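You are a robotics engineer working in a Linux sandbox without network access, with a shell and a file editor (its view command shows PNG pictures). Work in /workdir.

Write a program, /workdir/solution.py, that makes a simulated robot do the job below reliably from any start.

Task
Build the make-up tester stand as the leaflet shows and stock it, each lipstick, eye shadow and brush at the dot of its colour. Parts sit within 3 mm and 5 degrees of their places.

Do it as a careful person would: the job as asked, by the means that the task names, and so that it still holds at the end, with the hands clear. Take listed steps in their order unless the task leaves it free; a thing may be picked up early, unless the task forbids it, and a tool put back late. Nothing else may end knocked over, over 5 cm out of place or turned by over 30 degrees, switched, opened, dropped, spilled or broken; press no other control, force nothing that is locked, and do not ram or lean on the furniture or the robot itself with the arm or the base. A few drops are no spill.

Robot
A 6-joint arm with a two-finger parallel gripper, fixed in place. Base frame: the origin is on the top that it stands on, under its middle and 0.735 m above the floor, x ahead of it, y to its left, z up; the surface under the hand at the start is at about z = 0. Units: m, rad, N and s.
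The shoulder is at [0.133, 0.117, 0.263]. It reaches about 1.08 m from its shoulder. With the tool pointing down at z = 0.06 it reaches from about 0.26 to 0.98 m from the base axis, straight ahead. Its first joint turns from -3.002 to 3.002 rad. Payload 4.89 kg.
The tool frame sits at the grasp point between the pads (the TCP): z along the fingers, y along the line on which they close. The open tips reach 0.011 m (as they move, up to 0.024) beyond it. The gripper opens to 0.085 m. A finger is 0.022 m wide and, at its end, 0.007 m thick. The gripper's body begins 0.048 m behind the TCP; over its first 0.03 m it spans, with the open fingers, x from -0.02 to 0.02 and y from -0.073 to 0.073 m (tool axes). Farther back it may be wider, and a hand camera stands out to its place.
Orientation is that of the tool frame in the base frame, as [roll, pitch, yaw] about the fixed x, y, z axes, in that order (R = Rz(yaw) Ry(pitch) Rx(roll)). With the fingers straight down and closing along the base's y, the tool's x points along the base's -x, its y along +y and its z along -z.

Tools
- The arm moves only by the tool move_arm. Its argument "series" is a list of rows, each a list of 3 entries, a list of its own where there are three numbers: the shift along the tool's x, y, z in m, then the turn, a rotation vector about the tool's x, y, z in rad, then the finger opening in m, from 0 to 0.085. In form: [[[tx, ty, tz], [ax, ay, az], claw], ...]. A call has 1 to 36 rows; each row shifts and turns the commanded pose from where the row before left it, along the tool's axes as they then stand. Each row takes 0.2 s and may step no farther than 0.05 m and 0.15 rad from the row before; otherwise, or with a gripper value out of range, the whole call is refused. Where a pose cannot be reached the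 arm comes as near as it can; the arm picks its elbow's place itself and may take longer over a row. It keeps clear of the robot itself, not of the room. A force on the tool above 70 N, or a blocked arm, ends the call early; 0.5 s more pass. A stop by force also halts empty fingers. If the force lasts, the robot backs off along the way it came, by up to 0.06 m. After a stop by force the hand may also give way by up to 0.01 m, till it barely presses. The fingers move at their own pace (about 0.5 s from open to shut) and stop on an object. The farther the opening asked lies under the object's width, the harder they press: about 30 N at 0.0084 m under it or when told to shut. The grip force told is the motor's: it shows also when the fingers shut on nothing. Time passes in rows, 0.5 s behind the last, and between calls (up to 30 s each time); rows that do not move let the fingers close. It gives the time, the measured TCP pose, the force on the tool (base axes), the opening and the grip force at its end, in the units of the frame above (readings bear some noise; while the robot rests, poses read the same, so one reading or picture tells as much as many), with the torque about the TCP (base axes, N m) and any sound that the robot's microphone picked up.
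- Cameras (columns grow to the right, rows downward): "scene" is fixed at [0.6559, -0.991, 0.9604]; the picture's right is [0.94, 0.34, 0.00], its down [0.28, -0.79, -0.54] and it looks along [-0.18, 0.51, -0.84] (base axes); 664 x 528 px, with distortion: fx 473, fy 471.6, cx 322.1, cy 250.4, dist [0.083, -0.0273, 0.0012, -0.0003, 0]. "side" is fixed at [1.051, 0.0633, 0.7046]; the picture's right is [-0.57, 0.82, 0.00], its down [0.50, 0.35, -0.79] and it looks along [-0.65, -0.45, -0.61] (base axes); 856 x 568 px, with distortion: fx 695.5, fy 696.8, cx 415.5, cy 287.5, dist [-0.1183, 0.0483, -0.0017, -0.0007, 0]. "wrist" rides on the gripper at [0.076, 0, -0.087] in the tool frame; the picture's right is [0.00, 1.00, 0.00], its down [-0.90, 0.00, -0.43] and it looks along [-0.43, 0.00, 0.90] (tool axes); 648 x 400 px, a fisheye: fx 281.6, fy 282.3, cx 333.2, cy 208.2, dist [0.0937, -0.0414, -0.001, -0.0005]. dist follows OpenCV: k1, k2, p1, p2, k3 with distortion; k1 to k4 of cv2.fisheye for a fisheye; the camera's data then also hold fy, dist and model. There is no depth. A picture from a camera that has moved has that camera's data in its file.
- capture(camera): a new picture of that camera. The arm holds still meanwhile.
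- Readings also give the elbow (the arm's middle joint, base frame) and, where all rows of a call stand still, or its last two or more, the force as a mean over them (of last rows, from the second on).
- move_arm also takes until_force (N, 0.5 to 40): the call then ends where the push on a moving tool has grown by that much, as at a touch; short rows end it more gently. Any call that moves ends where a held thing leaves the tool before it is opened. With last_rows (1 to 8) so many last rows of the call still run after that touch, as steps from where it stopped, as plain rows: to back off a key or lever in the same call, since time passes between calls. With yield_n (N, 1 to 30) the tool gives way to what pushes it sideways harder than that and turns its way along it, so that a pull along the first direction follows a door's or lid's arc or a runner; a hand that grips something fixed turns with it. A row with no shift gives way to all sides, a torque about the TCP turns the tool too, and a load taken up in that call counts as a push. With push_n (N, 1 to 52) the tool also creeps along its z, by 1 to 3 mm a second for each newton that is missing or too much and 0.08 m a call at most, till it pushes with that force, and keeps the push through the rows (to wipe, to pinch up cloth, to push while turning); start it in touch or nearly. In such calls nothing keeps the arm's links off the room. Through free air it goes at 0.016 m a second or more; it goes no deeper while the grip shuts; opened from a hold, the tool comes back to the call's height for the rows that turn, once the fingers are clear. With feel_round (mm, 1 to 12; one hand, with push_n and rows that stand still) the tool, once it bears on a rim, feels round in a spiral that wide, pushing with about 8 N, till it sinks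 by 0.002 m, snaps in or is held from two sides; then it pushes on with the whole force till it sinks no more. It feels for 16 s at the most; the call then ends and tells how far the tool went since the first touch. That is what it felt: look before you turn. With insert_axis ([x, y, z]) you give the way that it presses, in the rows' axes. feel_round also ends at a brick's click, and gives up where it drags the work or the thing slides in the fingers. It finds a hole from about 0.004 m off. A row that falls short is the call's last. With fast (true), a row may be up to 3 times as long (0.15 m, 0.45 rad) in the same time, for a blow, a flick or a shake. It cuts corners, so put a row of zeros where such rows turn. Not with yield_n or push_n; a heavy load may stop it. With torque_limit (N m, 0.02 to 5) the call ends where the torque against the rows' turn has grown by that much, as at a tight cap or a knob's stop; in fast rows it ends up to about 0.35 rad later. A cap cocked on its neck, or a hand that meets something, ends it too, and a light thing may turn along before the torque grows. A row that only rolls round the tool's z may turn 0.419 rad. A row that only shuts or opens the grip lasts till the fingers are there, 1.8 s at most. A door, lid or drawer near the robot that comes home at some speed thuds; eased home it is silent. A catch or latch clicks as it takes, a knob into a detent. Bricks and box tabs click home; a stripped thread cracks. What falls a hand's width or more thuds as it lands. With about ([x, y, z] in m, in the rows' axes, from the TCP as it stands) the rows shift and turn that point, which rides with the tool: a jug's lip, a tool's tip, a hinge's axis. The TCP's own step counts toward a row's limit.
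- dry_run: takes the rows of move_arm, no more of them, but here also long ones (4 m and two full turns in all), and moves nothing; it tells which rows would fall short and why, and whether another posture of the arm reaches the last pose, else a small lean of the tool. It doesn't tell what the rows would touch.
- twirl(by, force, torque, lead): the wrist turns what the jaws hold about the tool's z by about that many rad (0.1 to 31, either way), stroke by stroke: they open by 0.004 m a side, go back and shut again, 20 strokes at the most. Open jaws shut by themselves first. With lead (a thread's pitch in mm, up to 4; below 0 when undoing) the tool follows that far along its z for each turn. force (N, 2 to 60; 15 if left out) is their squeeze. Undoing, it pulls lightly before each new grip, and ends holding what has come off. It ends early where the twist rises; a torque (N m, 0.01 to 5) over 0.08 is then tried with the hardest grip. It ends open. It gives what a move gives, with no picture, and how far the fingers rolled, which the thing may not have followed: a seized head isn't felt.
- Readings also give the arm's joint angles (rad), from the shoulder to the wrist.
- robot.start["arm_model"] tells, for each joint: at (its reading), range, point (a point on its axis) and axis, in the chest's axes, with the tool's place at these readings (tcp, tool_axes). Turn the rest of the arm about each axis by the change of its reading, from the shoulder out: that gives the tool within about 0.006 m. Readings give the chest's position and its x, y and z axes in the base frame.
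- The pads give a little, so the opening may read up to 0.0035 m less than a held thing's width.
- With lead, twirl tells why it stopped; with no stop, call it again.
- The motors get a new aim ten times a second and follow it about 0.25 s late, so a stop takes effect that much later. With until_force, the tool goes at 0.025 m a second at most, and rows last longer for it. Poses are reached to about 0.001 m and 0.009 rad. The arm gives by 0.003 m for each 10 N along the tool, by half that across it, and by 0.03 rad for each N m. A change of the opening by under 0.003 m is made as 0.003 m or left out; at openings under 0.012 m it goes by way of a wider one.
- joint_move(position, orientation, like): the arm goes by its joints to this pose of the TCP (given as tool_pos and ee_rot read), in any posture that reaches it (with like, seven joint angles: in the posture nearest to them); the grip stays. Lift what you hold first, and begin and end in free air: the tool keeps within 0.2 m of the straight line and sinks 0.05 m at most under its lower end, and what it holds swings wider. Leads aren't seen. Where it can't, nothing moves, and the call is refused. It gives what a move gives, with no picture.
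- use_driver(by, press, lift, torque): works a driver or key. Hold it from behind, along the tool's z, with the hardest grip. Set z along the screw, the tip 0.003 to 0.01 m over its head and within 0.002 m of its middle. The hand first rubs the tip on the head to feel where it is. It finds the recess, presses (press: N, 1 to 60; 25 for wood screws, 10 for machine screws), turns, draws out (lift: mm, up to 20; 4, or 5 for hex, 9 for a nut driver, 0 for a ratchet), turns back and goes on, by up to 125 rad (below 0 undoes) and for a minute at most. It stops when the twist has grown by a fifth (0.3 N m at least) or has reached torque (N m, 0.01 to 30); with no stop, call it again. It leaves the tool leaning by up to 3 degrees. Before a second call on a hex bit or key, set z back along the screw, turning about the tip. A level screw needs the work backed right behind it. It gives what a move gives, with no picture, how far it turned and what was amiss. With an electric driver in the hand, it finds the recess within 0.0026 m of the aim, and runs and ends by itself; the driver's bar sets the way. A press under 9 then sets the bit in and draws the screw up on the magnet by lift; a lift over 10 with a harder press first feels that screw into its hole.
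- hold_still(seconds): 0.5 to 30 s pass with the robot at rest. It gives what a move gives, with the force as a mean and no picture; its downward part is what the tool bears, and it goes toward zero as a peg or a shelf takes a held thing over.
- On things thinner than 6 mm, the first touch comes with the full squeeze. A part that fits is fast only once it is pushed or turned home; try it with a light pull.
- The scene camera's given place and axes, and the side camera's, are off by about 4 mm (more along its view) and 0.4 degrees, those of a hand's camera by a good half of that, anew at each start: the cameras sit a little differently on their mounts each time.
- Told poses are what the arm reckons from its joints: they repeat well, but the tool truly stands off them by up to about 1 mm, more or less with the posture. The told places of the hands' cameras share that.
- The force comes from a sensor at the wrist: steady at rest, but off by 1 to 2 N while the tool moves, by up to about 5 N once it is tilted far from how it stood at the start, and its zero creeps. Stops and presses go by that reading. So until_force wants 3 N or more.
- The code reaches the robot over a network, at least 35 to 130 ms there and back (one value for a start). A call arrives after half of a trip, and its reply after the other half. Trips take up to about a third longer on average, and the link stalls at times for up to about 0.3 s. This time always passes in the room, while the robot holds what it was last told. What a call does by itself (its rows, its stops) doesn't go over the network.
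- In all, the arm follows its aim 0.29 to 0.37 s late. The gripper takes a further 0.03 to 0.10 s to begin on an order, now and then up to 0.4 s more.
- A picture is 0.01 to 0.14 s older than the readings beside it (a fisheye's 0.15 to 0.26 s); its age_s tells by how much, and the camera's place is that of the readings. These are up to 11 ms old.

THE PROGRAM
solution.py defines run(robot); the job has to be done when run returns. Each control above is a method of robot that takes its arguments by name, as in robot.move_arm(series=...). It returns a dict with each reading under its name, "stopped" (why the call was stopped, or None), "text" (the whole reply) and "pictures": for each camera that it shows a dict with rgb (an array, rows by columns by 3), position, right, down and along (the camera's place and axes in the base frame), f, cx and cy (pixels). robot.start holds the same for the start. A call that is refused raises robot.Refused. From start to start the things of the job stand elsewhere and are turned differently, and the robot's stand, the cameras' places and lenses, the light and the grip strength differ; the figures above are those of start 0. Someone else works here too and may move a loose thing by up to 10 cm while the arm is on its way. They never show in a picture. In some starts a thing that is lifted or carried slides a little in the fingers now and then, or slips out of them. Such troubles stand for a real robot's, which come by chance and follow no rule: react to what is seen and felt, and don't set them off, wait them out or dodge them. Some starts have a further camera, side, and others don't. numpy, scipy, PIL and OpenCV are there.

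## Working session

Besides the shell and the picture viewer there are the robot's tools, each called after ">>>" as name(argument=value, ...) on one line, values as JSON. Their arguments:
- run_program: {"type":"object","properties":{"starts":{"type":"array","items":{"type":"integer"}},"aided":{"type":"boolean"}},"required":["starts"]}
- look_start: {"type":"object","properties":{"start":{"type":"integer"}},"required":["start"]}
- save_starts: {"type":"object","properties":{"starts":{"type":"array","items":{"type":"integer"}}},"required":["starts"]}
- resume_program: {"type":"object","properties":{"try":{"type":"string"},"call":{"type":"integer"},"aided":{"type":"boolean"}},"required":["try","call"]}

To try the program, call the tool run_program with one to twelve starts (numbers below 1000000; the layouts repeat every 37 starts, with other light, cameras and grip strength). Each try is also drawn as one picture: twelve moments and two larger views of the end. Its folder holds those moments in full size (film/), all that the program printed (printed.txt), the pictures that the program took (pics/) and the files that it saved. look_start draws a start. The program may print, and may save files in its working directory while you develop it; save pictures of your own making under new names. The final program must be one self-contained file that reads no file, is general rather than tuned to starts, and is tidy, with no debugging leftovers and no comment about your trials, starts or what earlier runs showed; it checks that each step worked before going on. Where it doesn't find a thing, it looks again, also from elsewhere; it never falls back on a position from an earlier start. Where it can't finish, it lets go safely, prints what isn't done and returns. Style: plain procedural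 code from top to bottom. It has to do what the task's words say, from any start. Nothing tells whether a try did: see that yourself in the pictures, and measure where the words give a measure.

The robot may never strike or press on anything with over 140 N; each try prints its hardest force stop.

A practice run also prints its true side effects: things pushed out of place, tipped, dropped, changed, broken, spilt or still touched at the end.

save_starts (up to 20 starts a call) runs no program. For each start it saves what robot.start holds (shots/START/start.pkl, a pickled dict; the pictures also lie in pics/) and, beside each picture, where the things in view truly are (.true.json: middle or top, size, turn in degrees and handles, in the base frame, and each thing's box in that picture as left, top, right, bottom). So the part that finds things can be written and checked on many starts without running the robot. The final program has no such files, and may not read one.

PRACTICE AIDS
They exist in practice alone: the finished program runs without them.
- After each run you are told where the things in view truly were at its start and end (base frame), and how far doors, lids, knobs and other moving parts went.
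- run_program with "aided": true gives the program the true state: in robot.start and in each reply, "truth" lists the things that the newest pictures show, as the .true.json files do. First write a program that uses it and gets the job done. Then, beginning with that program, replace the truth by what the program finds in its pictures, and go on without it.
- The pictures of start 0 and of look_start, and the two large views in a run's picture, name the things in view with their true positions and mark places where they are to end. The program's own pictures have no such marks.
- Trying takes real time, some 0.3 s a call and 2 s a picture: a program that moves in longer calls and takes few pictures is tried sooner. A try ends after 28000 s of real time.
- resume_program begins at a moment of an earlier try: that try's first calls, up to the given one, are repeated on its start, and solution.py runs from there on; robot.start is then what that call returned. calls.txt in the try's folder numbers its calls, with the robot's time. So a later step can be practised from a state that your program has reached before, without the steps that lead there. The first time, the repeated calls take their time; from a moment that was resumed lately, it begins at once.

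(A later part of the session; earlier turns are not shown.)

```bash
cd /workdir; cat src/a_head.py src/b_blocks.py src/b_shapes.py src/c_things.py
```

```text
"""Build the make-up tester stand and stock it.

The steps follow the leaflet: riser, lipsticks, eye shadows, posts, mirror, header, brushes.
Every part is found in the hand camera's pictures, looked at again just before it is gripped,
measured in the fingers, felt into its seat and then looked at once more.

Lengths are in metres, except in the tables of shapes, which are in millimetres.
A pose is a 4 x 4 matrix in the robot's base frame. A part's origin is the middle of its foot.
"""
from itertools import product
from types import SimpleNamespace

import cv2
import numpy as np
from scipy.optimize import least_squares, linear_sum_assignment
from scipy.spatial.transform import Rotation

MM = 0.001
X, Y, Z = np.eye(3)


# ------------------------------------------------------------------ geometry

def turn(vector):
    return cv2.Rodrigues(np.array(vector, float))[0]


def turn_of(matrix):
    return Rotation.from_matrix(matrix).as_rotvec()


def pose_of(position=(0, 0, 0), axes=np.eye(3)):
    pose = np.eye(4)
    pose[:3, :3] = axes
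    pose[:3, 3] = position
    return pose


def upright(x, y, z, yaw=0.0):
    return pose_of((x, y, z), turn(Z * yaw))


def shifted(pose, shift):
    return pose_of(pose[:3, 3] + shift, pose[:3, :3])


def inverse(pose):
    return pose_of(-pose[:3, 3] @ pose[:3, :3], pose[:3, :3].T)


def carried(pose, points):
    return np.asarray(points) @ pose[:3, :3].T + pose[:3, 3]


def yaw_of(pose):
    return np.arctan2(pose[1, 0], pose[0, 0])


def length(vectors):
    return np.linalg.norm(vectors, axis=-1)


def unit(vectors):
    return vectors / np.maximum(length(vectors), 1e-12)[..., None]


def wrapped(angle, period=2 * np.pi):
    return (angle + period / 2) % period - period / 2


def angle_between(a, b):
    return np.arccos(np.clip(unit(a) @ unit(b), -1, 1))


def circle(count):
    """Unit vectors all round the z axis."""
    angles = (np.arange(count) + 0.5) * 2 * np.pi / count
    return np.stack([np.cos(angles), np.sin(angles), 0 * angles], 1)

# ------------------------------------------------------------------ blocks
# A block is [middle, nine numbers of its axes, half sizes, radius of the edges along its z].

NOTHING = np.empty((0, 16))


def block(x, y, z, radius=0.0):
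    """A block from its spans in millimetres; a single number stands for a span about zero."""
    spans = np.array([(-s / 2, s / 2) if np.isscalar(s) else sorted(s) for s in (x, y, z)], float) * MM
    return np.r_[spans.mean(1), np.eye(3).ravel(), np.ptp(spans, axis=1) / 2, radius * MM]


def rod(width, z):
    return block(width, width, z, width / 2)


def block_parts(blocks):
    """Middle, axes, the half sizes without the rounding, and the radius."""
    axes = blocks[..., 3:12].reshape(blocks.shape[:-1] + (3, 3))
    return blocks[..., :3], axes, blocks[..., 12:15] - blocks[..., 15:] * (1, 1, 0), blocks[..., 15:]


def placed(pose, blocks):
    """Blocks carried to a pose, or to each of many poses."""
    pose, blocks = np.asarray(pose)[..., None, :, :], np.asarray(blocks)
    middles = (pose[..., :3, :3] @ blocks[:, :3, None])[..., 0] + pose[..., :3, 3]
    axes = (pose[..., :3, :3] @ block_parts(blocks)[1]).reshape(middles.shape[:-1] + (9,))
    return np.concatenate([middles, axes, np.broadcast_to(blocks[:, 12:], middles.shape[:-1] + (4,))], -1)


def extent(blocks, ways):
    """How far blocks reach out from their middles in some directions."""
    _, axes, core, radius = block_parts(blocks)
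    local = np.abs(ways @ axes)
    return (local * core[..., None, :]).sum(-1) + radius * np.hypot(local[..., 0], local[..., 1])


def bottom_of(blocks):
    return (blocks[:, 2] - extent(blocks, Z[None])[:, 0]).min()


def nearest_in(blocks, points):
    middle, axes, core, radius = block_parts(blocks)
    local = ((points - middle)[..., None, :] @ axes)[..., 0, :]
    inside = np.clip(local, -core, core)
    over = (local - inside) * (1, 1, 0)
    return middle + (axes @ (inside + unit(over) * np.minimum(length(over)[..., None], radius))[..., None])[..., 0]


def block_points(blocks, step):
    """Points all over the faces of some blocks."""
    points = []
    for b in blocks:
        spans = [np.linspace(-h, h, int(np.ceil(2 * h / step)) + 1) for h in b[12:15]]
        grid = np.stack(np.meshgrid(*spans), -1).reshape(-1, 3)
        grid = grid[(np.abs(grid) > b[12:15] - 1e-9).any(1)]
        points.append(nearest_in(b, b[:3] + grid @ block_parts(b)[1].T))
    return np.vstack(points)


def clearance(first, second, most=0.03):
    """For each of several sets of blocks, its least distance from the blocks of the second; negative if they meet."""
    apart_boxes = (np.abs(first[..., :, None, :3] - second[..., None, :, :3])
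                   - extent(first, np.eye(3))[..., :, None, :] - extent(second, np.eye(3))[..., None, :, :])
    which, i, j = np.nonzero(apart_boxes.max(-1) < most)
    a, b = first[which, i], second[j] if second.ndim == 2 else second[which, j]
    sides_a, sides_b = (block_parts(s)[1].swapaxes(1, 2) for s in (a, b))
    ways, on_a = [sides_a, sides_b, np.cross(sides_a[:, :, None], sides_b[:, None]).reshape(-1, 9, 3)], a[:, :3]
    for _ in range(3):
        on_b = nearest_in(b, on_a)
        on_a = nearest_in(a, on_b)
        ways.append((on_a - on_b)[:, None])
    ways = np.concatenate(ways, 1)
    ways = np.where(length(ways)[..., None] > 1e-6, unit(ways), Z)
    gaps = np.abs(np.einsum("pwi,pi->pw", ways, a[:, :3] - b[:, :3])) - extent(a, ways) - extent(b, ways)
    least = np.full(len(first), most)
    np.minimum.at(least, which, gaps.max(1, initial=-1))
    return least


def hidden_by(blocks, points, eye, grow=0.0):
    """Which points lie in or behind some blocks as seen from the eye."""
    blocks, hidden, ways = np.reshape(blocks, (-1, 16)), np.zeros(len(points), bool), eye - points
    share = np.clip(((blocks[:, :3] - eye) @ -ways.T) / (ways ** 2).sum(1), 0, 1)
    miss = ((blocks[:, :3] - eye) ** 2).sum(1)[:, None] + share * (share * (ways ** 2).sum(1)
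                                                                   + 2 * (blocks[:, :3] - eye) @ ways.T)
    i, j = np.nonzero(miss < (length(blocks[:, 12:15])[:, None] + 0.002) ** 2)
    middle, axes, core, _ = block_parts(blocks[i])
    start, way = (((v[:, None] @ axes)[:, 0]) for v in (points[j] - middle, ways[j]))
    way[np.abs(way) < 1e-9] = 1e-9
    half = blocks[i, 12:15] + grow
    enter, leave = np.sort([(-half - start) / way, (half - start) / way], 0)
    flat = (way[:, :2] ** 2).sum(1)
    near = -(start * way)[:, :2].sum(1) / flat
    chord = np.sqrt(np.maximum(near ** 2 - ((start[:, :2] ** 2).sum(1) - half[:, 0] ** 2) / flat, 0))
    is_round = core[:, :2].max(1) < 1e-9
    enter[is_round, :2], leave[is_round, :2] = (near - chord)[is_round, None], (near + chord)[is_round, None]
    hidden[j[np.maximum(enter.max(1), 0) < np.minimum(leave.min(1), 1)]] = True
    return hidden



# ------------------------------------------------------------------ shapes
# An edge point is [place, direction, normal of one face, normal of the other face].

def line_edge(a, b, face, other, step=3.0):
    a, b = np.array(a, float), np.array(b, float)
    count = max(2, int(length(b - a) / step))
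    share = (np.arange(count)[:, None] + 0.75) / (count + 0.5)
    return np.hstack([(a + share * (b - a)) * MM, np.tile(np.r_[unit(b - a), face, other], (count, 1))])


def ring_edge(x, y, z, radius, face=Z, outward=False, count=20):
    out = circle(count)
    faces = np.tile(face, (count, 1)) * 1.0
    return np.hstack([(out * radius + (x, y, z)) * MM, np.cross(Z, out), faces, out if outward else faces])


def rim_edge(corners, z, step=3.0):
    """The outline of a figure on a face that looks up."""
    pairs = zip(corners, corners[1:] + corners[:1])
    return np.vstack([line_edge((*a, z), (*b, z), Z, Z, step) for a, b in pairs])


def rectangle(x, y, long, wide):
    return [(x + i * long / 2, y + j * wide / 2) for i, j in ((-1, -1), (1, -1), (1, 1), (-1, 1))]


def box_edges(long, wide, high, step=4.0):
    half, middle, edges = np.array([long, wide, high]) / 2, Z * high / 2, []
    for along, first, second in ((X, Y, Z), (Y, Z, X), (Z, X, Y)):
        reach = along * (half - 1.0)
        for i in (-1, 1):
            for j in (-1, 1):
                at = middle + (i * first + j * second) * half
                edges.append(line_edge(at - reach, at + reach, i * first, j * second,
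                                       min(step, length(reach) / 4)))
    return np.vstack(edges)


def shape_of(blocks, edges, profile=(), balls=(), opaque=None):
    """A round thing's profile holds stretches of (height, radius), its balls are (height, radius, half length).

    The opaque blocks hide the shape's own edges.
    """
    return SimpleNamespace(blocks=np.array(blocks), edges=np.vstack(edges), profile=profile, balls=np.array(balls) * MM,
                           opaque=np.array(blocks if opaque is None else opaque))


# The base, seen from its front: x to the right, y to the back.
BASE_TOP = 22.5
WELL_FLOOR = 16.5
ROW_X = -22.0
RISER_HOLES = [-82.5 + 33 * i for i in range(6)]
WELLS = [(-102.0 + 51 * i, -56.0) for i in range(5)]
LIPSTICK_DOTS = [(ROW_X + x, -19.0) for x in RISER_HOLES]
POST_HOLES = [(ROW_X - 82, 63.0), (ROW_X + 82, 63.0)]
BRUSH_HOLES = [(110.0, -10.0), (110.0, 26.0), (110.0, 62.0)]
BRUSH_DOTS = [(125.5, y) for _, y in BRUSH_HOLES]


def base_shape():
    edges = [ring_edge(x, y, BASE_TOP, 6.1) for x, y in LIPSTICK_DOTS]
    edges += [ring_edge(x, y, WELL_FLOOR, 7.8) for x, y in WELLS[:4]]
    edges += [ring_edge(x, y, BASE_TOP, 4.8) for x, y in BRUSH_DOTS]
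    edges += [ring_edge(x, y, BASE_TOP, 5.4) for x, y in BRUSH_HOLES]
    edges += [rim_edge(rectangle(x, y, 18.2, 14), BASE_TOP, 2.0) for x, y in POST_HOLES]
    return shape_of([block(270, 164, (0, BASE_TOP), 10)], edges, opaque=NOTHING)


def riser_shape():
    edges = [ring_edge(x, 0, 27.5, 9.5, count=24) for x in RISER_HOLES] + [box_edges(200, 30, 27.2)]
    return shape_of([block(200, 30, (0, 28))], edges)


def lipstick_shape():
    edges = [ring_edge(0, 0, 0, 8.7, -Z, True), ring_edge(0, 0, 40.3, 8.7, Z, True),
             ring_edge(0, 0, 40.3, 7.2, 0 * Z, True), ring_edge(0, 0, 52.4, 7.2, Z, True),
             ring_edge(0, 0, 52.4, 5.8, 0 * Z, True)]
    profile = [[(1, 8.7), (39, 8.7)], [(41, 7.2), (52, 7.2)], [(53, 5.8), (61, 5.8)]]
    case = [rod(18, (0, 40)), rod(14.6, (40, 52.5))]
    return shape_of(case + [rod(12, (52.5, 68)), rod(7, (68, 72))], edges, profile, [(61.5, 5.8, 10.1)],
                    case + [rod(12, (52.5, 65))])


def shadow_shape():
    edges = [ring_edge(0, 0, 0, 18, -Z, True, 36), ring_edge(0, 0, 17.2, 18, Z, True, 48),
             ring_edge(0, 0, 17.6, 15.2, count=48)]
    return shape_of([rod(36, (0, 18))], edges, [[(1, 18), (16.5, 18)]])


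def post_shape():
    side = [(9, -6.8), (9, -2.8), (4, -2.8), (4, 2.8), (9, 2.8), (9, 6.8)]
    edges = [rim_edge(side + [(-x, -y) for x, y in side], 134.7, 1.0)]
    for i, j in product((-1, 1), (-1, 1)):
        edges += [line_edge((9 * i, 6.8 * j, 2), (9 * i, 6.8 * j, 132), X * i, Y * j, 4.0),
                  line_edge((9 * i, 2.8 * j, 0), (9 * i, 6.8 * j, 0), -Z, X * i, 1.0),
                  line_edge((0, 6.8 * j, 0), (9 * i, 6.8 * j, 0), -Z, Y * j, 2.0)]
    return shape_of([block(18, 14, (0, 135))], edges)


def mirror_shape():
    return shape_of([block(154, 4, (0, 103))], [box_edges(154, 3.6, 103)])


def header_shape():
    return shape_of([block(200, 23, (0, 31))], [box_edges(200, 23, 30.8)])


def brush_shape(ferrule, head, half, tall):
    """A handle, a ferrule that widens to this width, and a head of this width and half length."""
    edges = [ring_edge(0, 0, 0, 5.1, -Z, True, 16), ring_edge(0, 0, 81.2, 5.1, 0 * Z, True, 16),
             ring_edge(0, 0, 101.5, ferrule / 2, 0 * Z, True, 16)]
    profile = [[(1, 5.1), (80, 5.1)], [(82, 5.1), (100.5, ferrule / 2)],
               [(102.5, ferrule / 2 + 0.2), (tall - half - 3, 0.465 * head)]]
    stem = [rod(10.3, (0, 84)), rod(ferrule, (84, 102))]
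    return shape_of(stem + [rod(0.75 * head, (102, tall)), rod(head, (107, tall - 6))], edges, profile,
                    [(tall - half, head / 2, half)], stem + [rod(0.8 * head, (tall - 1.6 * half, tall - 0.4 * half))])


HOLDERS = {"post": [block(28, 28, (-4, 21))], "brush": [rod(34, (-4, 21))], "mirror": [block(110, 20, (-4, 18))]}


def tip_reach(gap):
    """How far the finger tips stand out beyond the TCP at this opening."""
    return 0.011 + np.sqrt(0.0575 ** 2 - (gap / 2 - 0.0055) ** 2) - 0.044


def hand_blocks(gap):
    """The hand in the tool frame. The two pads come first."""
    side, tip = gap / 2 / MM, tip_reach(gap) / MM
    knuckle = 64 + 0.25 * side
    blocks = [block(22, (s * side, s * (side + 7.5)), (tip - 37.5, tip)) for s in (-1, 1)]
    for s in (-1, 1):
        blocks += [block(15, (s * (side + 5), s * (side + 13)), (tip - 38, tip - 16)),
                   block(27, (s * (side + 1), s * (side + 31)), (tip - 56, tip - 37)),
                   block(38, (s * (0.5 * side + 6), s * (0.5 * (side + 31 + knuckle))), (tip - 72, tip - 50))]
    return np.array(blocks + [block(40, 2 * knuckle, (-98, -58)), block(40, 56, (-60, -48)), rod(82, (-298, -86)),
                              block((36, 98), 30, (-127, -84)), block((-60, -36), 38, (-127, -80))])


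# The leaflet's frame lies in its sheet: x along the lower edge, z up the sheet, y to its back.
LEAFLET_LEAN = pose_of(axes=turn(-X * np.radians(30)))


def leaflet_shape():
    def frame(x0, x1, z0, z1):
        corners = [(x0, 0, z0), (x1, 0, z0), (x1, 0, z1), (x0, 0, z1)]
        return [line_edge(a, b, -Y, -Y, 6.0) for a, b in zip(corners, corners[1:] + corners[:1])]

    edges = frame(-210, 210, 3, 303) + frame(45, 159, 14, 80) + frame(51, 134, 67, 77) + frame(51, 134, 45, 58)
    foot = placed(inverse(LEAFLET_LEAN), [block(422, (2, 200), (0, 4))])
    return shape_of([block(422, (0, 4), (0, 305)), foot[0]], edges, opaque=NOTHING)


# ------------------------------------------------------------------ the things of the job

LIPSTICK_COLOURS = {"beige": [(222, 178, 128), (242, 196, 168)], "pink": [(234, 144, 148), (244, 168, 180)],
                    "orange": [(236, 136, 88), (250, 162, 140)], "red": [(202, 62, 45), (238, 80, 78)],
                    "purple": [(140, 84, 112), (195, 90, 164)], "brown": [(122, 90, 60), (172, 108, 80)]}
SHADOW_COLOURS = {"blue": (150, 186, 246), "teal": (125, 243, 238), "green": (190, 243, 140),
                  "yellow": (248, 228, 178), "grey": (243, 236, 232)}
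BRUSH_COLOURS = {"eye": (64, 106, 160), "blush": (214, 134, 150), "bronzer": (40, 33, 29)}
BRUSH_SIZES = {"eye": (10, 10.4, 6.4, 114.5), "blush": (12.4, 17.6, 10, 125), "bronzer": (14.4, 24.6, 14, 134)}
HOLE, GOLD, HAIR = (11, 5, 4), (140, 98, 43), (148, 110, 85)
SALMON, PAPER = (240, 182, 168), (240, 234, 218)
DARK_LINE = None


def spots(colour, width, points):
    """Points of a thing that show a colour, in patches of about this width."""
    return SimpleNamespace(colour=colour, width=width * MM, points=np.array(points, float).reshape(-1, 3) * MM)


def on_axis(*heights):
    return [(0, 0, z) for z in heights]


def resting(shape, axes):
    """The pose in which a shape lies on the ground at the origin when it is turned like this."""
    return pose_of(-Z * bottom_of(placed(pose_of(axes=axes), shape.blocks)), axes)


def make_thing(name, kind, shape, looks, period, falls=(), seat=None):
    """The period is the turn about its z axis that leaves the thing the same; 0 for a round thing."""
    return SimpleNamespace(name=name, kind=kind, shape=shape, looks=looks, period=period, seat=seat,
                           rests=[np.eye(4)] + [resting(shape, axes) for axes in falls],
                           points=block_points(shape.blocks, 0.007), pose=None, last=None, holder=NOTHING,
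                           shades=None, done=False)


def make_leaflet():
    discs = [(80, 115, 175), (60, 155, 140), (110, 155, 60), (222, 182, 62)]
    looks = [spots(c, 15, (59 + 21.5 * i, 0, 24)) for i, c in enumerate(discs)]
    looks += [spots((218, 145, 112), 12, [(x, 0, 72) for x in (58, 80, 105, 128)]),
              spots((85, 70, 55), 14, [(-70, 0, 237), (-40, 0, 231), (55, 0, 51), (130, 0, 51)]),
              spots((125, 122, 112), 25, [(x, 0, 286) for x in range(-185, 135, 40)]),
              spots(PAPER, 200, [(x, 0, z) for x in (-180, -20, 20, 185) for z in (25, 70)]
                    + [(x, 0, 300) for x in (-190, -100, 0, 100, 190)])]
    leaflet = make_thing("leaflet", "leaflet", leaflet_shape(), looks, 2 * np.pi)
    leaflet.rests = [LEAFLET_LEAN]
    return leaflet


def make_base():
    wells = [(135, 175, 235), (110, 228, 222), (178, 225, 125), (244, 215, 150)]
    dots = [(240, 205, 175), (246, 175, 185), (248, 165, 120), (240, 115, 110), (180, 115, 175), (175, 130, 105)]
    looks = [spots(c, 15, (*at, WELL_FLOOR)) for c, at in zip(wells, WELLS)]
    looks += [spots(c, 12, (*at, BASE_TOP)) for c, at in zip(dots, LIPSTICK_DOTS)]
    looks += [spots((125, 118, 105), 14, [(*at, BASE_TOP) for at in POST_HOLES + BRUSH_HOLES]),
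              spots(PAPER, 200, [(x, y, BASE_TOP) for x in (-128, 90) for y in (-30, 40, 74)])]
    return make_thing("base", "base", base_shape(), looks, 2 * np.pi)


def make_parts():
    """The parts in the leaflet's order, each with its seat in the base's frame."""
    def seat(at, height):
        return upright(at[0] * MM, at[1] * MM, height * MM)

    side, face = turn(Y * np.pi / 2), turn(X * np.pi / 2)
    looks = [spots(HOLE, 19, [(x + dx, 0, 26) for x in np.roll(RISER_HOLES, 3) for dx in (0, -3, 3)])]
    parts = [make_thing("riser", "riser", riser_shape(), looks, np.pi, [face], seat((ROW_X, 8), 16.8))]
    for (name, (case, stick)), x in zip(LIPSTICK_COLOURS.items(), RISER_HOLES):
        looks = [spots(case, 17, on_axis(20, 5, 12, 28, 35)), spots(stick, 12, on_axis(56, 60, 64, 69))]
        parts.append(make_thing(name + " lipstick", "lipstick", lipstick_shape(), looks, 0, [side],
                                seat((ROW_X + x, 8), 30)))
    for (name, colour), at in zip(SHADOW_COLOURS.items(), WELLS):
        looks = [spots(colour, 30, np.vstack([np.zeros(3), circle(6) * 11]) + Z * 18),
                 spots(DARK_LINE, 4, circle(12) * 16.7 + Z * 16)]
        parts.append(make_thing(name + " eye shadow", "shadow", shadow_shape(), looks, 0, seat=seat(at, 17)))
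    for name, at in zip(("left post", "right post"), POST_HOLES):
        looks = [spots(GOLD, 18, on_axis(80, 32, 45, 60, 95, 110, 122, 130))]
        parts.append(make_thing(name, "post", post_shape(), looks, np.pi, [side, face], seat(at, 4.8)))
    parts.append(make_thing("mirror", "mirror", mirror_shape(), [], np.pi, seat=seat((ROW_X, 63), BASE_TOP)))
    looks = [spots(SALMON, 22, [(0, 0, 16)] + [(x, y, z) for x in (-93, -60, -25, 25, 60, 93)
                                               for y, z in ((-7, 10), (7, 10), (0, 25))])]
    parts.append(make_thing("header", "header", header_shape(), looks, np.pi, [face], seat((ROW_X, 63), 128)))
    for (name, colour), at in zip(BRUSH_COLOURS.items(), BRUSH_HOLES):
        _, head, _, tall = size = BRUSH_SIZES[name]
        looks = [spots(colour, 11, on_axis(55, 30, 42, 66, 76)), spots(HAIR, head, on_axis(106, tall - 7))]
        parts.append(make_thing(name + " brush", "brush", brush_shape(*size), looks, 0, [side], seat(at, 5)))
    return parts
```

```bash
cd /workdir; cat src/d_camera.py src/e_arm.py src/f_find.py
```

```text
# ------------------------------------------------------------------ pictures

def evened(colours):
    """Colours on a scale on which the grain is about the same in the dark and in the light."""
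    return 16 * np.sqrt(colours + 8)


def slopes_of(image):
    """For each pixel, the products of the colours' slopes along its row and its column."""
    across, down = (cv2.Sobel(evened(image), -1, i, 1 - i, scale=1 / 8) for i in (1, 0))
    return np.stack([(across ** 2).sum(2), (across * down).sum(2), (down ** 2).sum(2)], 2)


def squares(ways):
    """The factors that turn the products of slopes into the squared slope along a direction."""
    return np.stack([ways[..., 0] ** 2, 2 * ways[..., 0] * ways[..., 1], ways[..., 1] ** 2], -1)


def make_view(picture, mount=np.eye(4), hand=None, gap=0.085):
    """A picture with its camera. The mount is the hand camera's measured offset from its told place."""
    told = pose_of(picture["position"], np.array([picture["right"], picture["down"], picture["along"]]).T)
    image = cv2.GaussianBlur(np.asarray(picture["rgb"], np.float32), (0, 0), 0.6)
    view = SimpleNamespace(image=image, tones=tones(image), slopes=slopes_of(image), maps={},
                           told=told, pose=told @ mount, hand=hand, gap=gap,
                           focal=np.array([picture["f"], picture.get("fy", picture["f"])]),
                           middle=np.array([picture["cx"], picture["cy"]]),
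                           dist=np.array(picture.get("dist", np.zeros(5)), float),
                           fisheye=picture.get("model") == "fisheye", clear=np.zeros(image.shape[:2], np.float32))
    view.clear[2:-2, 2:-2] = 1
    if hand is not None:
        cover(view, placed(hand, hand_blocks(gap)[:-3]))
    return view


def cover(view, blocks):
    """Mark the pixels in which these blocks hide the table."""
    for b in blocks:
        pixels = project(view, block_points([b], 0.01))
        pixels = pixels[pixels[:, 0] > -999]
        if len(pixels) > 2:
            cv2.fillConvexPoly(view.clear, cv2.convexHull(np.int32(pixels)), 0)


def project(view, points):
    """Pixels of points; those outside the lens's field come out far off the picture."""
    x, y, z = np.moveaxis((points - view.pose[:3, 3]) @ view.pose[:3, :3], -1, 0)
    k, radius = view.dist, np.maximum(np.hypot(x, y), 1e-12)
    angle = np.arctan2(radius, z)
    if view.fisheye:
        a = angle ** 2
        scale = angle * (1 + a * (k[0] + a * (k[1] + a * (k[2] + a * k[3])))) / radius
        flat = np.stack([x * scale, y * scale], -1)
    else:
        x, y = x / np.maximum(z, 1e-6), y / np.maximum(z, 1e-6)
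        a = np.minimum(x * x + y * y, 4)
        scale = 1 + a * (k[0] + a * (k[1] + a * k[4]))
        flat = np.stack([x * scale + 2 * k[2] * x * y + k[3] * (a + 2 * x * x),
                         y * scale + 2 * k[3] * x * y + k[2] * (a + 2 * y * y)], -1)
    return np.where(angle[..., None] < (1.04 if view.fisheye else 0.8), flat * view.focal + view.middle, -1000.0)


def rays(view, pixels):
    lens = np.array([[view.focal[0], 0, view.middle[0]], [0, view.focal[1], view.middle[1]], [0, 0, 1]])
    undo = cv2.fisheye.undistortPoints if view.fisheye else cv2.undistortPoints
    flat = undo(np.array(pixels, float).reshape(-1, 1, 2), lens, view.dist).reshape(-1, 2)
    return unit(np.c_[flat, np.ones(len(flat))] @ view.pose[:3, :3].T)


def sample(image, pixels):
    flat = pixels.reshape(-1, 2).astype(np.float32)
    padded = np.vstack([flat, np.zeros((1024 - len(flat) % 1024, 2), np.float32)]).reshape(-1, 1024, 2)
    values = cv2.remap(image, padded, None, cv2.INTER_LINEAR, borderMode=cv2.BORDER_REPLICATE)
    return values.reshape((-1,) + image.shape[2:])[:len(flat)].reshape(pixels.shape[:-1] + image.shape[2:])


def in_picture(view, pixels, border=3):
    high, wide = view.image.shape[:2]
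    return ((pixels > border) & (pixels < (wide - 1 - border, high - 1 - border))).all(-1)


def in_sight(view, points, screens):
    """Which points the view shows, with the hand and some blocks in the way."""
    if view.hand is not None:
        screens = np.vstack([screens, placed(view.hand, hand_blocks(view.gap)[:-3])])
    return in_picture(view, project(view, points)) & ~hidden_by(screens, points, view.pose[:3, 3], 0.0008)


# ------------------------------------------------------------------ fitting a shape to the edges in pictures

def outline(shape, eye):
    """The shape's edge points and their directions that face an eye given in its own frame."""
    places, ways = shape.edges[:, :3], shape.edges[:, 3:6]
    sight = unit(eye - places)
    facing = np.maximum((sight * shape.edges[:, 6:9]).sum(1), (sight * shape.edges[:, 9:]).sum(1)) > 0.06
    places, ways = [places[facing]], [ways[facing]]
    distance, bearing = np.hypot(eye[0], eye[1]), np.arctan2(eye[1], eye[0])
    for stretch in shape.profile:
        for (z0, r0), (z1, r1) in zip(stretch, stretch[1:]):
            count = max(1, int(np.hypot(z1 - z0, r1 - r0) / 1.5))
            share = (np.arange(count) + 0.5) / count
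            z, r = (z0 + share * (z1 - z0)) * MM, (r0 + share * (r1 - r0)) * MM
            graze = (r + (r1 - r0) / (z1 - z0) * (eye[2] - z)) / max(distance, 1e-6)
            z, r, graze = (v[np.abs(graze) < 0.98] for v in (z, r, graze))
            for side in (-1, 1):
                a = bearing + side * np.arccos(graze)
                places.append(np.stack([r * np.cos(a), r * np.sin(a), z], 1))
                normal = np.stack([np.cos(a), np.sin(a), 0 * a - (r1 - r0) / (z1 - z0)], 1)
                ways.append(unit(np.cross(normal, eye - places[-1])))
    for height, radius, half in shape.balls:
        stretch = np.array([radius, radius, half])
        towards = (eye - Z * height) / stretch
        first = unit(np.cross(towards, (0.01, 0.001, 1)))
        axes, near = np.array([first, np.cross(unit(towards), first), Z]), 1 / (towards @ towards)
        ring = circle(28) @ axes * np.sqrt(max(0, 1 - near)) + towards * near
        places.append(ring[ring[:, 2] > -0.3] * stretch + Z * height)
        ways.append(unit(np.cross(towards, ring[ring[:, 2] > -0.3]) * stretch))
    places, ways = np.vstack(places), np.vstack(ways)
    free = ~hidden_by(shape.opaque, places + unit(eye - places) * 0.002, eye, -0.0012)
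    return places[free], ways[free]


def edge_points(view, shape, pose, screens, most=10 ** 4):
    """For each edge point in sight: its place, its pixel, and the edge's direction and normal in the picture."""
    places, ways = outline(shape, carried(inverse(pose), view.pose[:3, 3]))
    places, ways = (values[::len(places) // most + 1] for values in (places, ways))
    seen = in_sight(view, carried(pose, places), screens)
    places, ways = places[seen], ways[seen]
    pixels = project(view, carried(pose, places))
    along = unit(project(view, carried(pose, places + ways * 1e-4)) - pixels)
    return places, pixels, along, along[:, ::-1] * (1, -1)


def contrast_along(profiles):
    contrast = length(profiles[:, 3:] - profiles[:, :-3])
    return (contrast[:, 1:] + contrast[:, :-1]) / 2


def match_edges(view, shape, pose, screens, reach):
    """The picture's edge that lies next to each edge point of the shape, with a weight."""
    places, pixels, along, normals = edge_points(view, shape, pose, screens)
    steps = np.arange(-2 * reach - 3, 2 * reach + 4) / 2
    across = pixels[:, None] + steps[:, None] * normals[:, None]
    colours = sum(sample(view.image, across + s * along[:, None]) for s in (-0.8, 0, 0.8)) / 3
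    contrast, steps, rows = contrast_along(evened(colours)), steps[3:-3], np.arange(len(places))
    peaks = contrast[:, 1:-1] * (contrast[:, 1:-1] >= contrast[:, :-2]) * (contrast[:, 1:-1] > contrast[:, 2:])
    best = (np.minimum(peaks, 40 + 0.2 * peaks) * np.exp(-0.5 * (steps / (0.7 * reach)) ** 2)).argmax(1)
    weights = np.clip((peaks[rows, best] - 4) / 16, 0, 1)
    # On the evened scale an edge seems shifted towards its dark side, so its place is taken on a steeper scale.
    contrast = contrast_along((colours + 8) ** 1.5)
    best = (contrast[:, 1:-1] * (np.abs(steps - steps[best, None]) < 0.6)).argmax(1)
    left, middle, right = (contrast[rows, best + i] for i in range(3))
    offset = steps[best] + np.clip(0.25 * (right - left) / np.maximum(2 * middle - left - right, 1e-6), -0.4, 0.4)
    return SimpleNamespace(view=view, places=places, normals=normals, weights=weights,
                           pixels=pixels + normals * offset[:, None])


def edge_errors(match, pose):
    return ((project(match.view, carried(pose, match.places)) - match.pixels) * match.normals).sum(1)


def nudged(pose, change, axes, pivot):
    """A pose after a shift and a turn, both in the given axes, the turn about a point of the part."""
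    spin, centre = turn(axes @ change[3:]), carried(pose, pivot)
    return pose_of(centre + spin @ (pose[:3, 3] - centre) + axes @ change[:3], spin @ pose[:3, :3])


def best_nearby(views, shape, guess, screens, pivot, lever, span=0.008):
    """Among the poses near a guess, shifted over the table and turned on it, the one whose edges show best."""
    ticks = np.linspace(-span, span, 15)
    turns = np.unique(np.clip(ticks[::2], -0.15 * lever, 0.15 * lever))
    changes = np.stack(np.meshgrid(ticks, ticks, turns), -1).reshape(-1, 3)
    votes, count = np.zeros(len(changes)), 20
    for view in views:
        places, pixels, along, normals = edge_points(view, shape, guess, screens, 120)
        points = carried(guess, places)
        ways = X, Y, np.cross(Z, points - carried(guess, pivot)) / max(lever, 1e-6)
        slopes = np.array([(project(view, points + way * 1e-4) - pixels) / 1e-4 for way in ways])
        shown = sample(view.slopes, pixels + np.tensordot(changes, slopes, 1))
        energy = np.einsum("cpk,pk->cp", shown, np.float32(squares(normals) - 0.5 * squares(along)))
        contrast = 1.5 * np.sqrt(np.maximum(energy, 0))
        votes, count = votes + np.minimum(contrast, 25 + 0.15 * contrast).sum(1), count + len(places)
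    dx, dy, turned = changes[votes.argmax()]
    return votes.max() / count, nudged(guess, np.array([dx, dy, 0, 0, 0, turned / max(lever, 1e-6)]), np.eye(3), pivot)


def fit_shape(views, shape, guess, freedom, screens=NOTHING, axes=np.eye(3), pivot=np.zeros(3), reaches=(6, 4, 3, 2, 2)):
    """The pose near a guess at which a shape's edges lie on those of the pictures.

    The freedom says how far the pose may be off in each of its six ways. The result holds the pose,
    the share of the edge points in sight that found their edge, their share of all (the support),
    and the doubt left in each way.
    """
    freedom, change = np.array(freedom, float), np.zeros(6)
    for reach in reaches:
        matches = [match_edges(v, shape, nudged(guess, change * freedom, axes, pivot), screens, reach) for v in views]
        weights = np.concatenate([m.weights for m in matches])
        if len(weights) < 8:
            return SimpleNamespace(pose=guess, share=0.0, support=0.0, doubt=freedom)

        def errors(c):
            pose = nudged(guess, c * freedom, axes, pivot)
            return np.concatenate([edge_errors(m, pose) for m in matches])

        slopes = np.stack([(errors(change + 1e-3 * e) - errors(change)) / 1e-3 for e in np.eye(6)], 1)
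        for _ in range(4):
            error = errors(change)
            trust = weights / (1 + (error / (0.22 * reach)) ** 2) ** 2
            stiffness = slopes.T @ (slopes * trust[:, None]) + np.eye(6)
            change = change - np.linalg.solve(stiffness, slopes.T @ (trust * error) + change)
    found = (np.abs(errors(change)) < 0.8) * np.minimum(1, 2 * weights)
    pose = nudged(guess, change * freedom, axes, pivot)
    whole = sum(len(outline(shape, carried(inverse(pose), view.pose[:3, 3]))[0]) for view in views)
    return SimpleNamespace(pose=pose, share=found.mean(), support=found.sum() / whole,
                           doubt=np.sqrt(np.diag(np.linalg.inv(stiffness))) * freedom)


# ------------------------------------------------------------------ the arm

SHOULDER = np.array([0.06, 0.0, 0.263])
UPPER_ARM, FOREARM, SIDE_STEP, WRIST_STEP, HAND_LENGTH = 0.425, 0.392, 0.134, 0.1, 0.242
JOINT_LOW = np.array([-2.95, -1.63, 0.15, -1.13, 0.25, -3.03])
JOINT_HIGH = np.array([2.95, 1.93, 2.85, 4.74, 2.9, 3.03])
JOINT_SPARE = np.array([0.1, 0.1, 0.07, 0.1, 0.1, 0.17])
OPEN = 0.085
DOWN = np.diag([-1.0, 1, -1])


def joints_at(pose):
    """The six joint angles that put the tool at a pose with the elbow up, or None if it is out of reach."""
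    wrist = pose[:3, 3] - HAND_LENGTH * pose[:3, 2] - SHOULDER
    span = np.hypot(wrist[0], wrist[1])
    if span < SIDE_STEP + 0.04:
        return None
    swing = np.arctan2(wrist[1], wrist[0]) - np.arcsin(SIDE_STEP / span)
    local = turn(-Z * swing)
    (ax, _, az), (wx, _, wz), (ahead, _, up) = local @ pose[:3, 0], local @ pose[:3, 2], local @ wrist
    pitch, lean = np.arctan2(-wx, -wz), np.arcsin(np.clip(local[1] @ pose[:3, 2], -1, 1))
    ahead, up = ahead - WRIST_STEP * np.cos(pitch), up + WRIST_STEP * np.sin(pitch)
    bend = (ahead ** 2 + up ** 2 - UPPER_ARM ** 2 - FOREARM ** 2) / (2 * UPPER_ARM * FOREARM)
    if abs(bend) > 1:
        return None
    elbow = np.arccos(bend)
    lift = np.arctan2(ahead, up) - np.arctan2(FOREARM * np.sin(elbow), UPPER_ARM + FOREARM * bend)
    zero = np.array([-np.cos(pitch), 0, np.sin(pitch)])
    roll = np.arctan2(local @ pose[:3, 0] @ np.cross(local @ pose[:3, 2], zero), ax * zero[0] + az * zero[2])
    joints = np.array([swing, lift, elbow, lift + elbow - pitch, np.pi / 2 - lean, roll])
    return joints if (joints > JOINT_LOW).all() and (joints < JOINT_HIGH).all() else None


def within_easy_reach(pose):
    joints = joints_at(pose)
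    return joints is not None and (np.minimum(joints - JOINT_LOW - 0.08, JOINT_HIGH - joints) > JOINT_SPARE).all()


def arm_at(joints):
    """The poses of upper arm, forearm, wrist and tool at these joint angles."""
    swing, lift, elbow, flex, lean, roll = joints
    upper = pose_of(SHOULDER, turn(Z * swing) @ turn(Y * lift))
    fore = upper @ pose_of(Z * UPPER_ARM, turn(Y * elbow))
    wrist = fore @ pose_of(Z * FOREARM + Y * SIDE_STEP, turn(-Y * flex))
    axes = turn(X * (np.pi / 2 - lean)) @ DOWN @ turn(Z * roll)
    return upper, fore, wrist, wrist @ pose_of(X * WRIST_STEP + HAND_LENGTH * axes[:, 2], axes)


def hand_pose(reading):
    return pose_of(reading["tool_pos"], Rotation.from_euler("xyz", reading["ee_rot"]).as_matrix())


def between(a, b, share):
    spin = turn(share * turn_of(b[:3, :3] @ a[:3, :3].T))
    return pose_of(a[:3, 3] + share * (b[:3, 3] - a[:3, 3]), spin @ a[:3, :3])


def apart(a, b):
    """Distance and angle between two poses."""
    return length(a[:3, 3] - b[:3, 3]), length(turn_of(a[:3, :3].T @ b[:3, :3]))


def line(a, b, step):
    """The poses after a on the straight way to b."""
    distance, angle = apart(a, b)
    count = max(1, int(np.ceil(distance / step)), int(np.ceil(angle / 0.13)))
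    return [between(a, b, (i + 1) / count) for i in range(count)]


def note_reading(job, reading):
    job.reading, job.hand = reading, hand_pose(reading)


def move(job, poses=(), gap=None, step=0.04, rest=2, **options):
    """Lead the tool from where it is in straight lines through some poses; returns why it stopped early, or None."""
    job.gap = job.gap if gap is None else float(np.clip(gap, 0, OPEN))
    stations = [job.hand]
    for pose in poses:
        stations += line(stations[-1], pose, step)
    stations += stations[-1:] * rest
    steps = [inverse(a) @ b for a, b in zip(stations, stations[1:])]
    rows = [[np.round(s[:3, 3], 7).tolist(), np.round(turn_of(s[:3, :3]), 7).tolist(), job.gap] for s in steps]
    for first in range(0, len(rows), 36):
        note_reading(job, job.robot.move_arm(series=rows[first:first + 36], **options))
        if job.reading["stopped"]:
            break
    return job.reading["stopped"]


def snapshot(job):
    picture = job.robot.capture(camera="wrist")["pictures"]["wrist"]
    view = make_view(picture, job.mount, job.hand, job.reading["finger_gap"])
    if job.load is not None:
        cover(view, placed(job.hand @ job.hold, job.load.shape.blocks))
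    return view


# ------------------------------------------------------------------ finding things by their colours

def tones(colours):
    """Redness, blueness and brightness on a logarithmic scale."""
    red, green, blue = np.moveaxis(np.log(np.asarray(colours, np.float32) + 25), -1, 0)
    return np.stack([red - green, blue - (red + green) / 2, (red + green + blue) / 3], -1)


def colour_match(seen, colour):
    """How well tones agree with a colour, from 0 to 1. Glare and shade make it paler or darker, seldom another hue."""
    wanted = tones(colour)
    strength = length(wanted[:2])
    way = wanted[:2] / max(strength, 1e-6)
    off = seen - wanted
    paler, other, darker = off[..., :2] @ way, off[..., :2] @ (way[1], -way[0]), off[..., 2]
    grain = 0.05 + 5 / np.exp(wanted[2])
    return np.exp(-0.5 * ((paler / (grain + 0.3 * strength)) ** 2 + (other / (grain + 0.1 * strength)) ** 2
                          + (darker / (0.7 - 0.12 * (wanted[2] - 1.5))) ** 2)).astype(np.float32)


def colour_map(view, look):
    """How well each pixel has a colour, less how well its wide surroundings have it too."""
    key, size = (look.colour, look.width), (int(5 * look.width * view.focal[0] / max(view.pose[2, 3], 0.15)) | 1,) * 2
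    if key not in view.maps and look.colour is DARK_LINE:
        light = view.tones[..., 2]
        view.maps[key] = np.clip((cv2.blur(light, size) - cv2.erode(light, np.ones((3, 3)))) / 0.3, 0, 1)
    elif key not in view.maps:
        match = colour_match(view.tones, look.colour)
        view.maps[key] = match - cv2.blur(match, size) if look.width < 0.1 else 0.5 * match
    return view.maps[key]


def colour_score(views, looks, poses):
    """The mean colour match of a thing's spots at each of many poses."""
    total, count = 0, 0
    for look in looks:
        points = np.einsum("nij,pj->npi", poses[:, :3, :3], look.points) + poses[:, None, :3, 3]
        for view in views:
            pixels = project(view, points)
            seen = sample(view.clear, pixels)
            total, count = total + (sample(colour_map(view, look), pixels) * seen).sum(1), count + seen.sum(1)
    return total / (count + 0.15 * sum(len(look.points) for look in looks))


def laid_out(places, rest, anchor):
    """Poses of a resting thing from rows of x, y, z and yaw; x and y are those of its anchor point."""
    poses = np.tile(np.eye(4), (len(places), 1, 1))
    poses[:, :3, :3] = Rotation.from_rotvec(places[:, 3:] * Z).as_matrix()
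    poses[:, :3, 3] = places[:, :3]
    return poses @ shifted(rest, -carried(rest, anchor) * (1, 1, 0))


def spread_best(scores, places, spacing, count):
    """The indices of the best scores, no two of them at nearly the same place."""
    chosen, scores = [], scores.copy()
    while len(chosen) < count and scores.max() > 0:
        chosen.append(scores.argmax())
        scores[length(places - places[chosen[-1]]) < spacing] = 0
    return np.array(chosen, int)


def candidates(views, thing, rest, middle, radius, screens, count=4):
    """The likeliest poses of a thing at rest near a place, with their colour scores, best first."""
    found, step = [], max(0.003, thing.looks[0].width / (5 if thing.period else 8))
    span = np.arange(-radius, radius, step)
    grid = np.stack(np.meshgrid(span + middle[0], span + middle[1], [0.002], [0.0]), -1).reshape(-1, 4)
    lever = np.ptp(thing.points @ rest[:3, :3].T, axis=0)[:2].max() / 2
    period = thing.period if rest[2, 2] > 0.5 else 2 * np.pi
    yaws = np.arange(0, period, max(0.05, step / lever)) if period else np.zeros(1)
    for look in thing.looks[:4] if thing.seat is None else thing.looks[:1]:
        anchor = look.points[0]
        points = grid[:, :3] + Z * carried(rest, anchor)[2]
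        pixels = [project(view, points) for view in views]
        seen = [sample(view.clear, p) for view, p in zip(views, pixels)]
        shown = [sample(colour_map(view, look), p) if period else colour_match(sample(view.tones, p), look.colour)
                 for view, p in zip(views, pixels)]
        scores = (np.array(shown) * seen).sum(0) / (sum(seen) + 0.3)
        good = np.flatnonzero(scores > 0.08)
        good = good[sum(in_sight(view, points[good], screens) * 1 for view in views) >= len(views) / 2]
        if not len(good):
            continue
        if period:
            good = good[spread_best(scores[good], grid[good], 2 * step, 12 if thing.seat is None else 90)]
        places = (grid[good, None] + yaws[:, None] * (0, 0, 0, 1)).reshape(-1, 4)
        poses = laid_out(places, rest, anchor)
        for place in places[spread_best(colour_score(views, thing.looks, poses), poses[:, :3, 3], 0.015, count)]:
            steps = np.stack(np.meshgrid(*[[0, -1, 1]] * 2, [0], [0, -1, 1] if period else [0]), -1).reshape(-1, 4)
            for size in (2, 2, 1, 1, 1, 0.5, 0.5, 0.25):
                tried = place + steps * size * step / (1, 1, 1, lever)
                scores = colour_score(views, thing.looks, laid_out(tried, rest, anchor))
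                place = tried[scores.argmax()]
            found.append((scores.max(), laid_out(place[None], rest, anchor)[0]))
    if not found:
        return []
    scores, poses = map(np.array, zip(*found))
    return [(scores[i], poses[i]) for i in spread_best(scores, poses[:, :3, 3], 0.012, count)]


def painted(thing):
    return [look for look in thing.looks if look.colour is not DARK_LINE]


def tones_shown(views, thing, pose, screens):
    """For each of a thing's colours, the tones of those of its spots that are in sight at a pose."""
    shown = []
    for look in painted(thing):
        points, found = carried(pose, look.points), []
        for view in views:
            seen = in_sight(view, points, screens)
            for own in placed(pose, thing.shape.opaque):
                seen &= (length(nearest_in(own, points) - points) < 1e-4) | ~hidden_by(own, points, view.pose[:3, 3])
            found.append(sample(view.tones, project(view, points[seen])))
        shown.append(np.vstack(found))
    return shown


def colour_proof(views, thing, pose, screens):
    """How well the worst of a thing's colours shows at a pose."""
    pairs = zip(tones_shown(views, thing, pose, screens), painted(thing))
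    return min([(colour_match(seen, look.colour).sum() + 0.5) / (len(seen) + 0.5) for seen, look in pairs], default=0.3)


def plate_candidates(views, thing, middle, radius, screens, count=4):
    """The likeliest poses of an upright plate with no colour of its own: where all views agree on its upper edge."""
    (long, _, high), step = np.ptp(thing.points, axis=0), 0.0012
    span = np.arange(-radius, radius, step)
    grid = np.stack(np.meshgrid(span + middle[0], span + middle[1], [high + 0.003]), -1)[:, :, 0]
    slopes = []
    for view in views:
        pixels = project(view, grid)
        slopes.append((slopes_of(cv2.GaussianBlur(sample(view.image, pixels), (0, 0), 0.8)),
                       cv2.erode(sample(view.clear, pixels), np.ones((7, 7)))))
    best, yaws, half = np.zeros(grid.shape[:2]), np.zeros(grid.shape[:2]), int(long / step / 2)
    for yaw in np.arange(0, np.pi, 0.025):
        c, s = np.cos(yaw), np.sin(yaw)
        factors = np.float32(squares(np.array([-s, c])) - 4 * squares(np.array([c, s])))
        edges = [cv2.dilate(np.sqrt(np.clip(m @ factors / 16, 0, 1)), np.ones((3, 3))) * seen + 0.7 * (1 - seen)
                 for m, seen in slopes]
        agreed = np.prod(edges, 0) * (sum(seen for _, seen in slopes) > 1.5)
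        ruler, end = np.zeros((2 * half + 1,) * 2, np.float32), np.int32(np.round([c * half, s * half]))
        cv2.line(ruler, half - end, half + end, 1)
        score = cv2.filter2D(agreed, -1, ruler / ruler.sum(), borderType=cv2.BORDER_CONSTANT)
        yaws[score > best], best = yaw, np.maximum(best, score)
    best, yaws, grid = best.ravel(), yaws.ravel(), grid.reshape(-1, 3)
    return [(best[i], upright(*grid[i, :2], 0.003, yaws[i])) for i in spread_best(best, grid, 0.008, count)]
```

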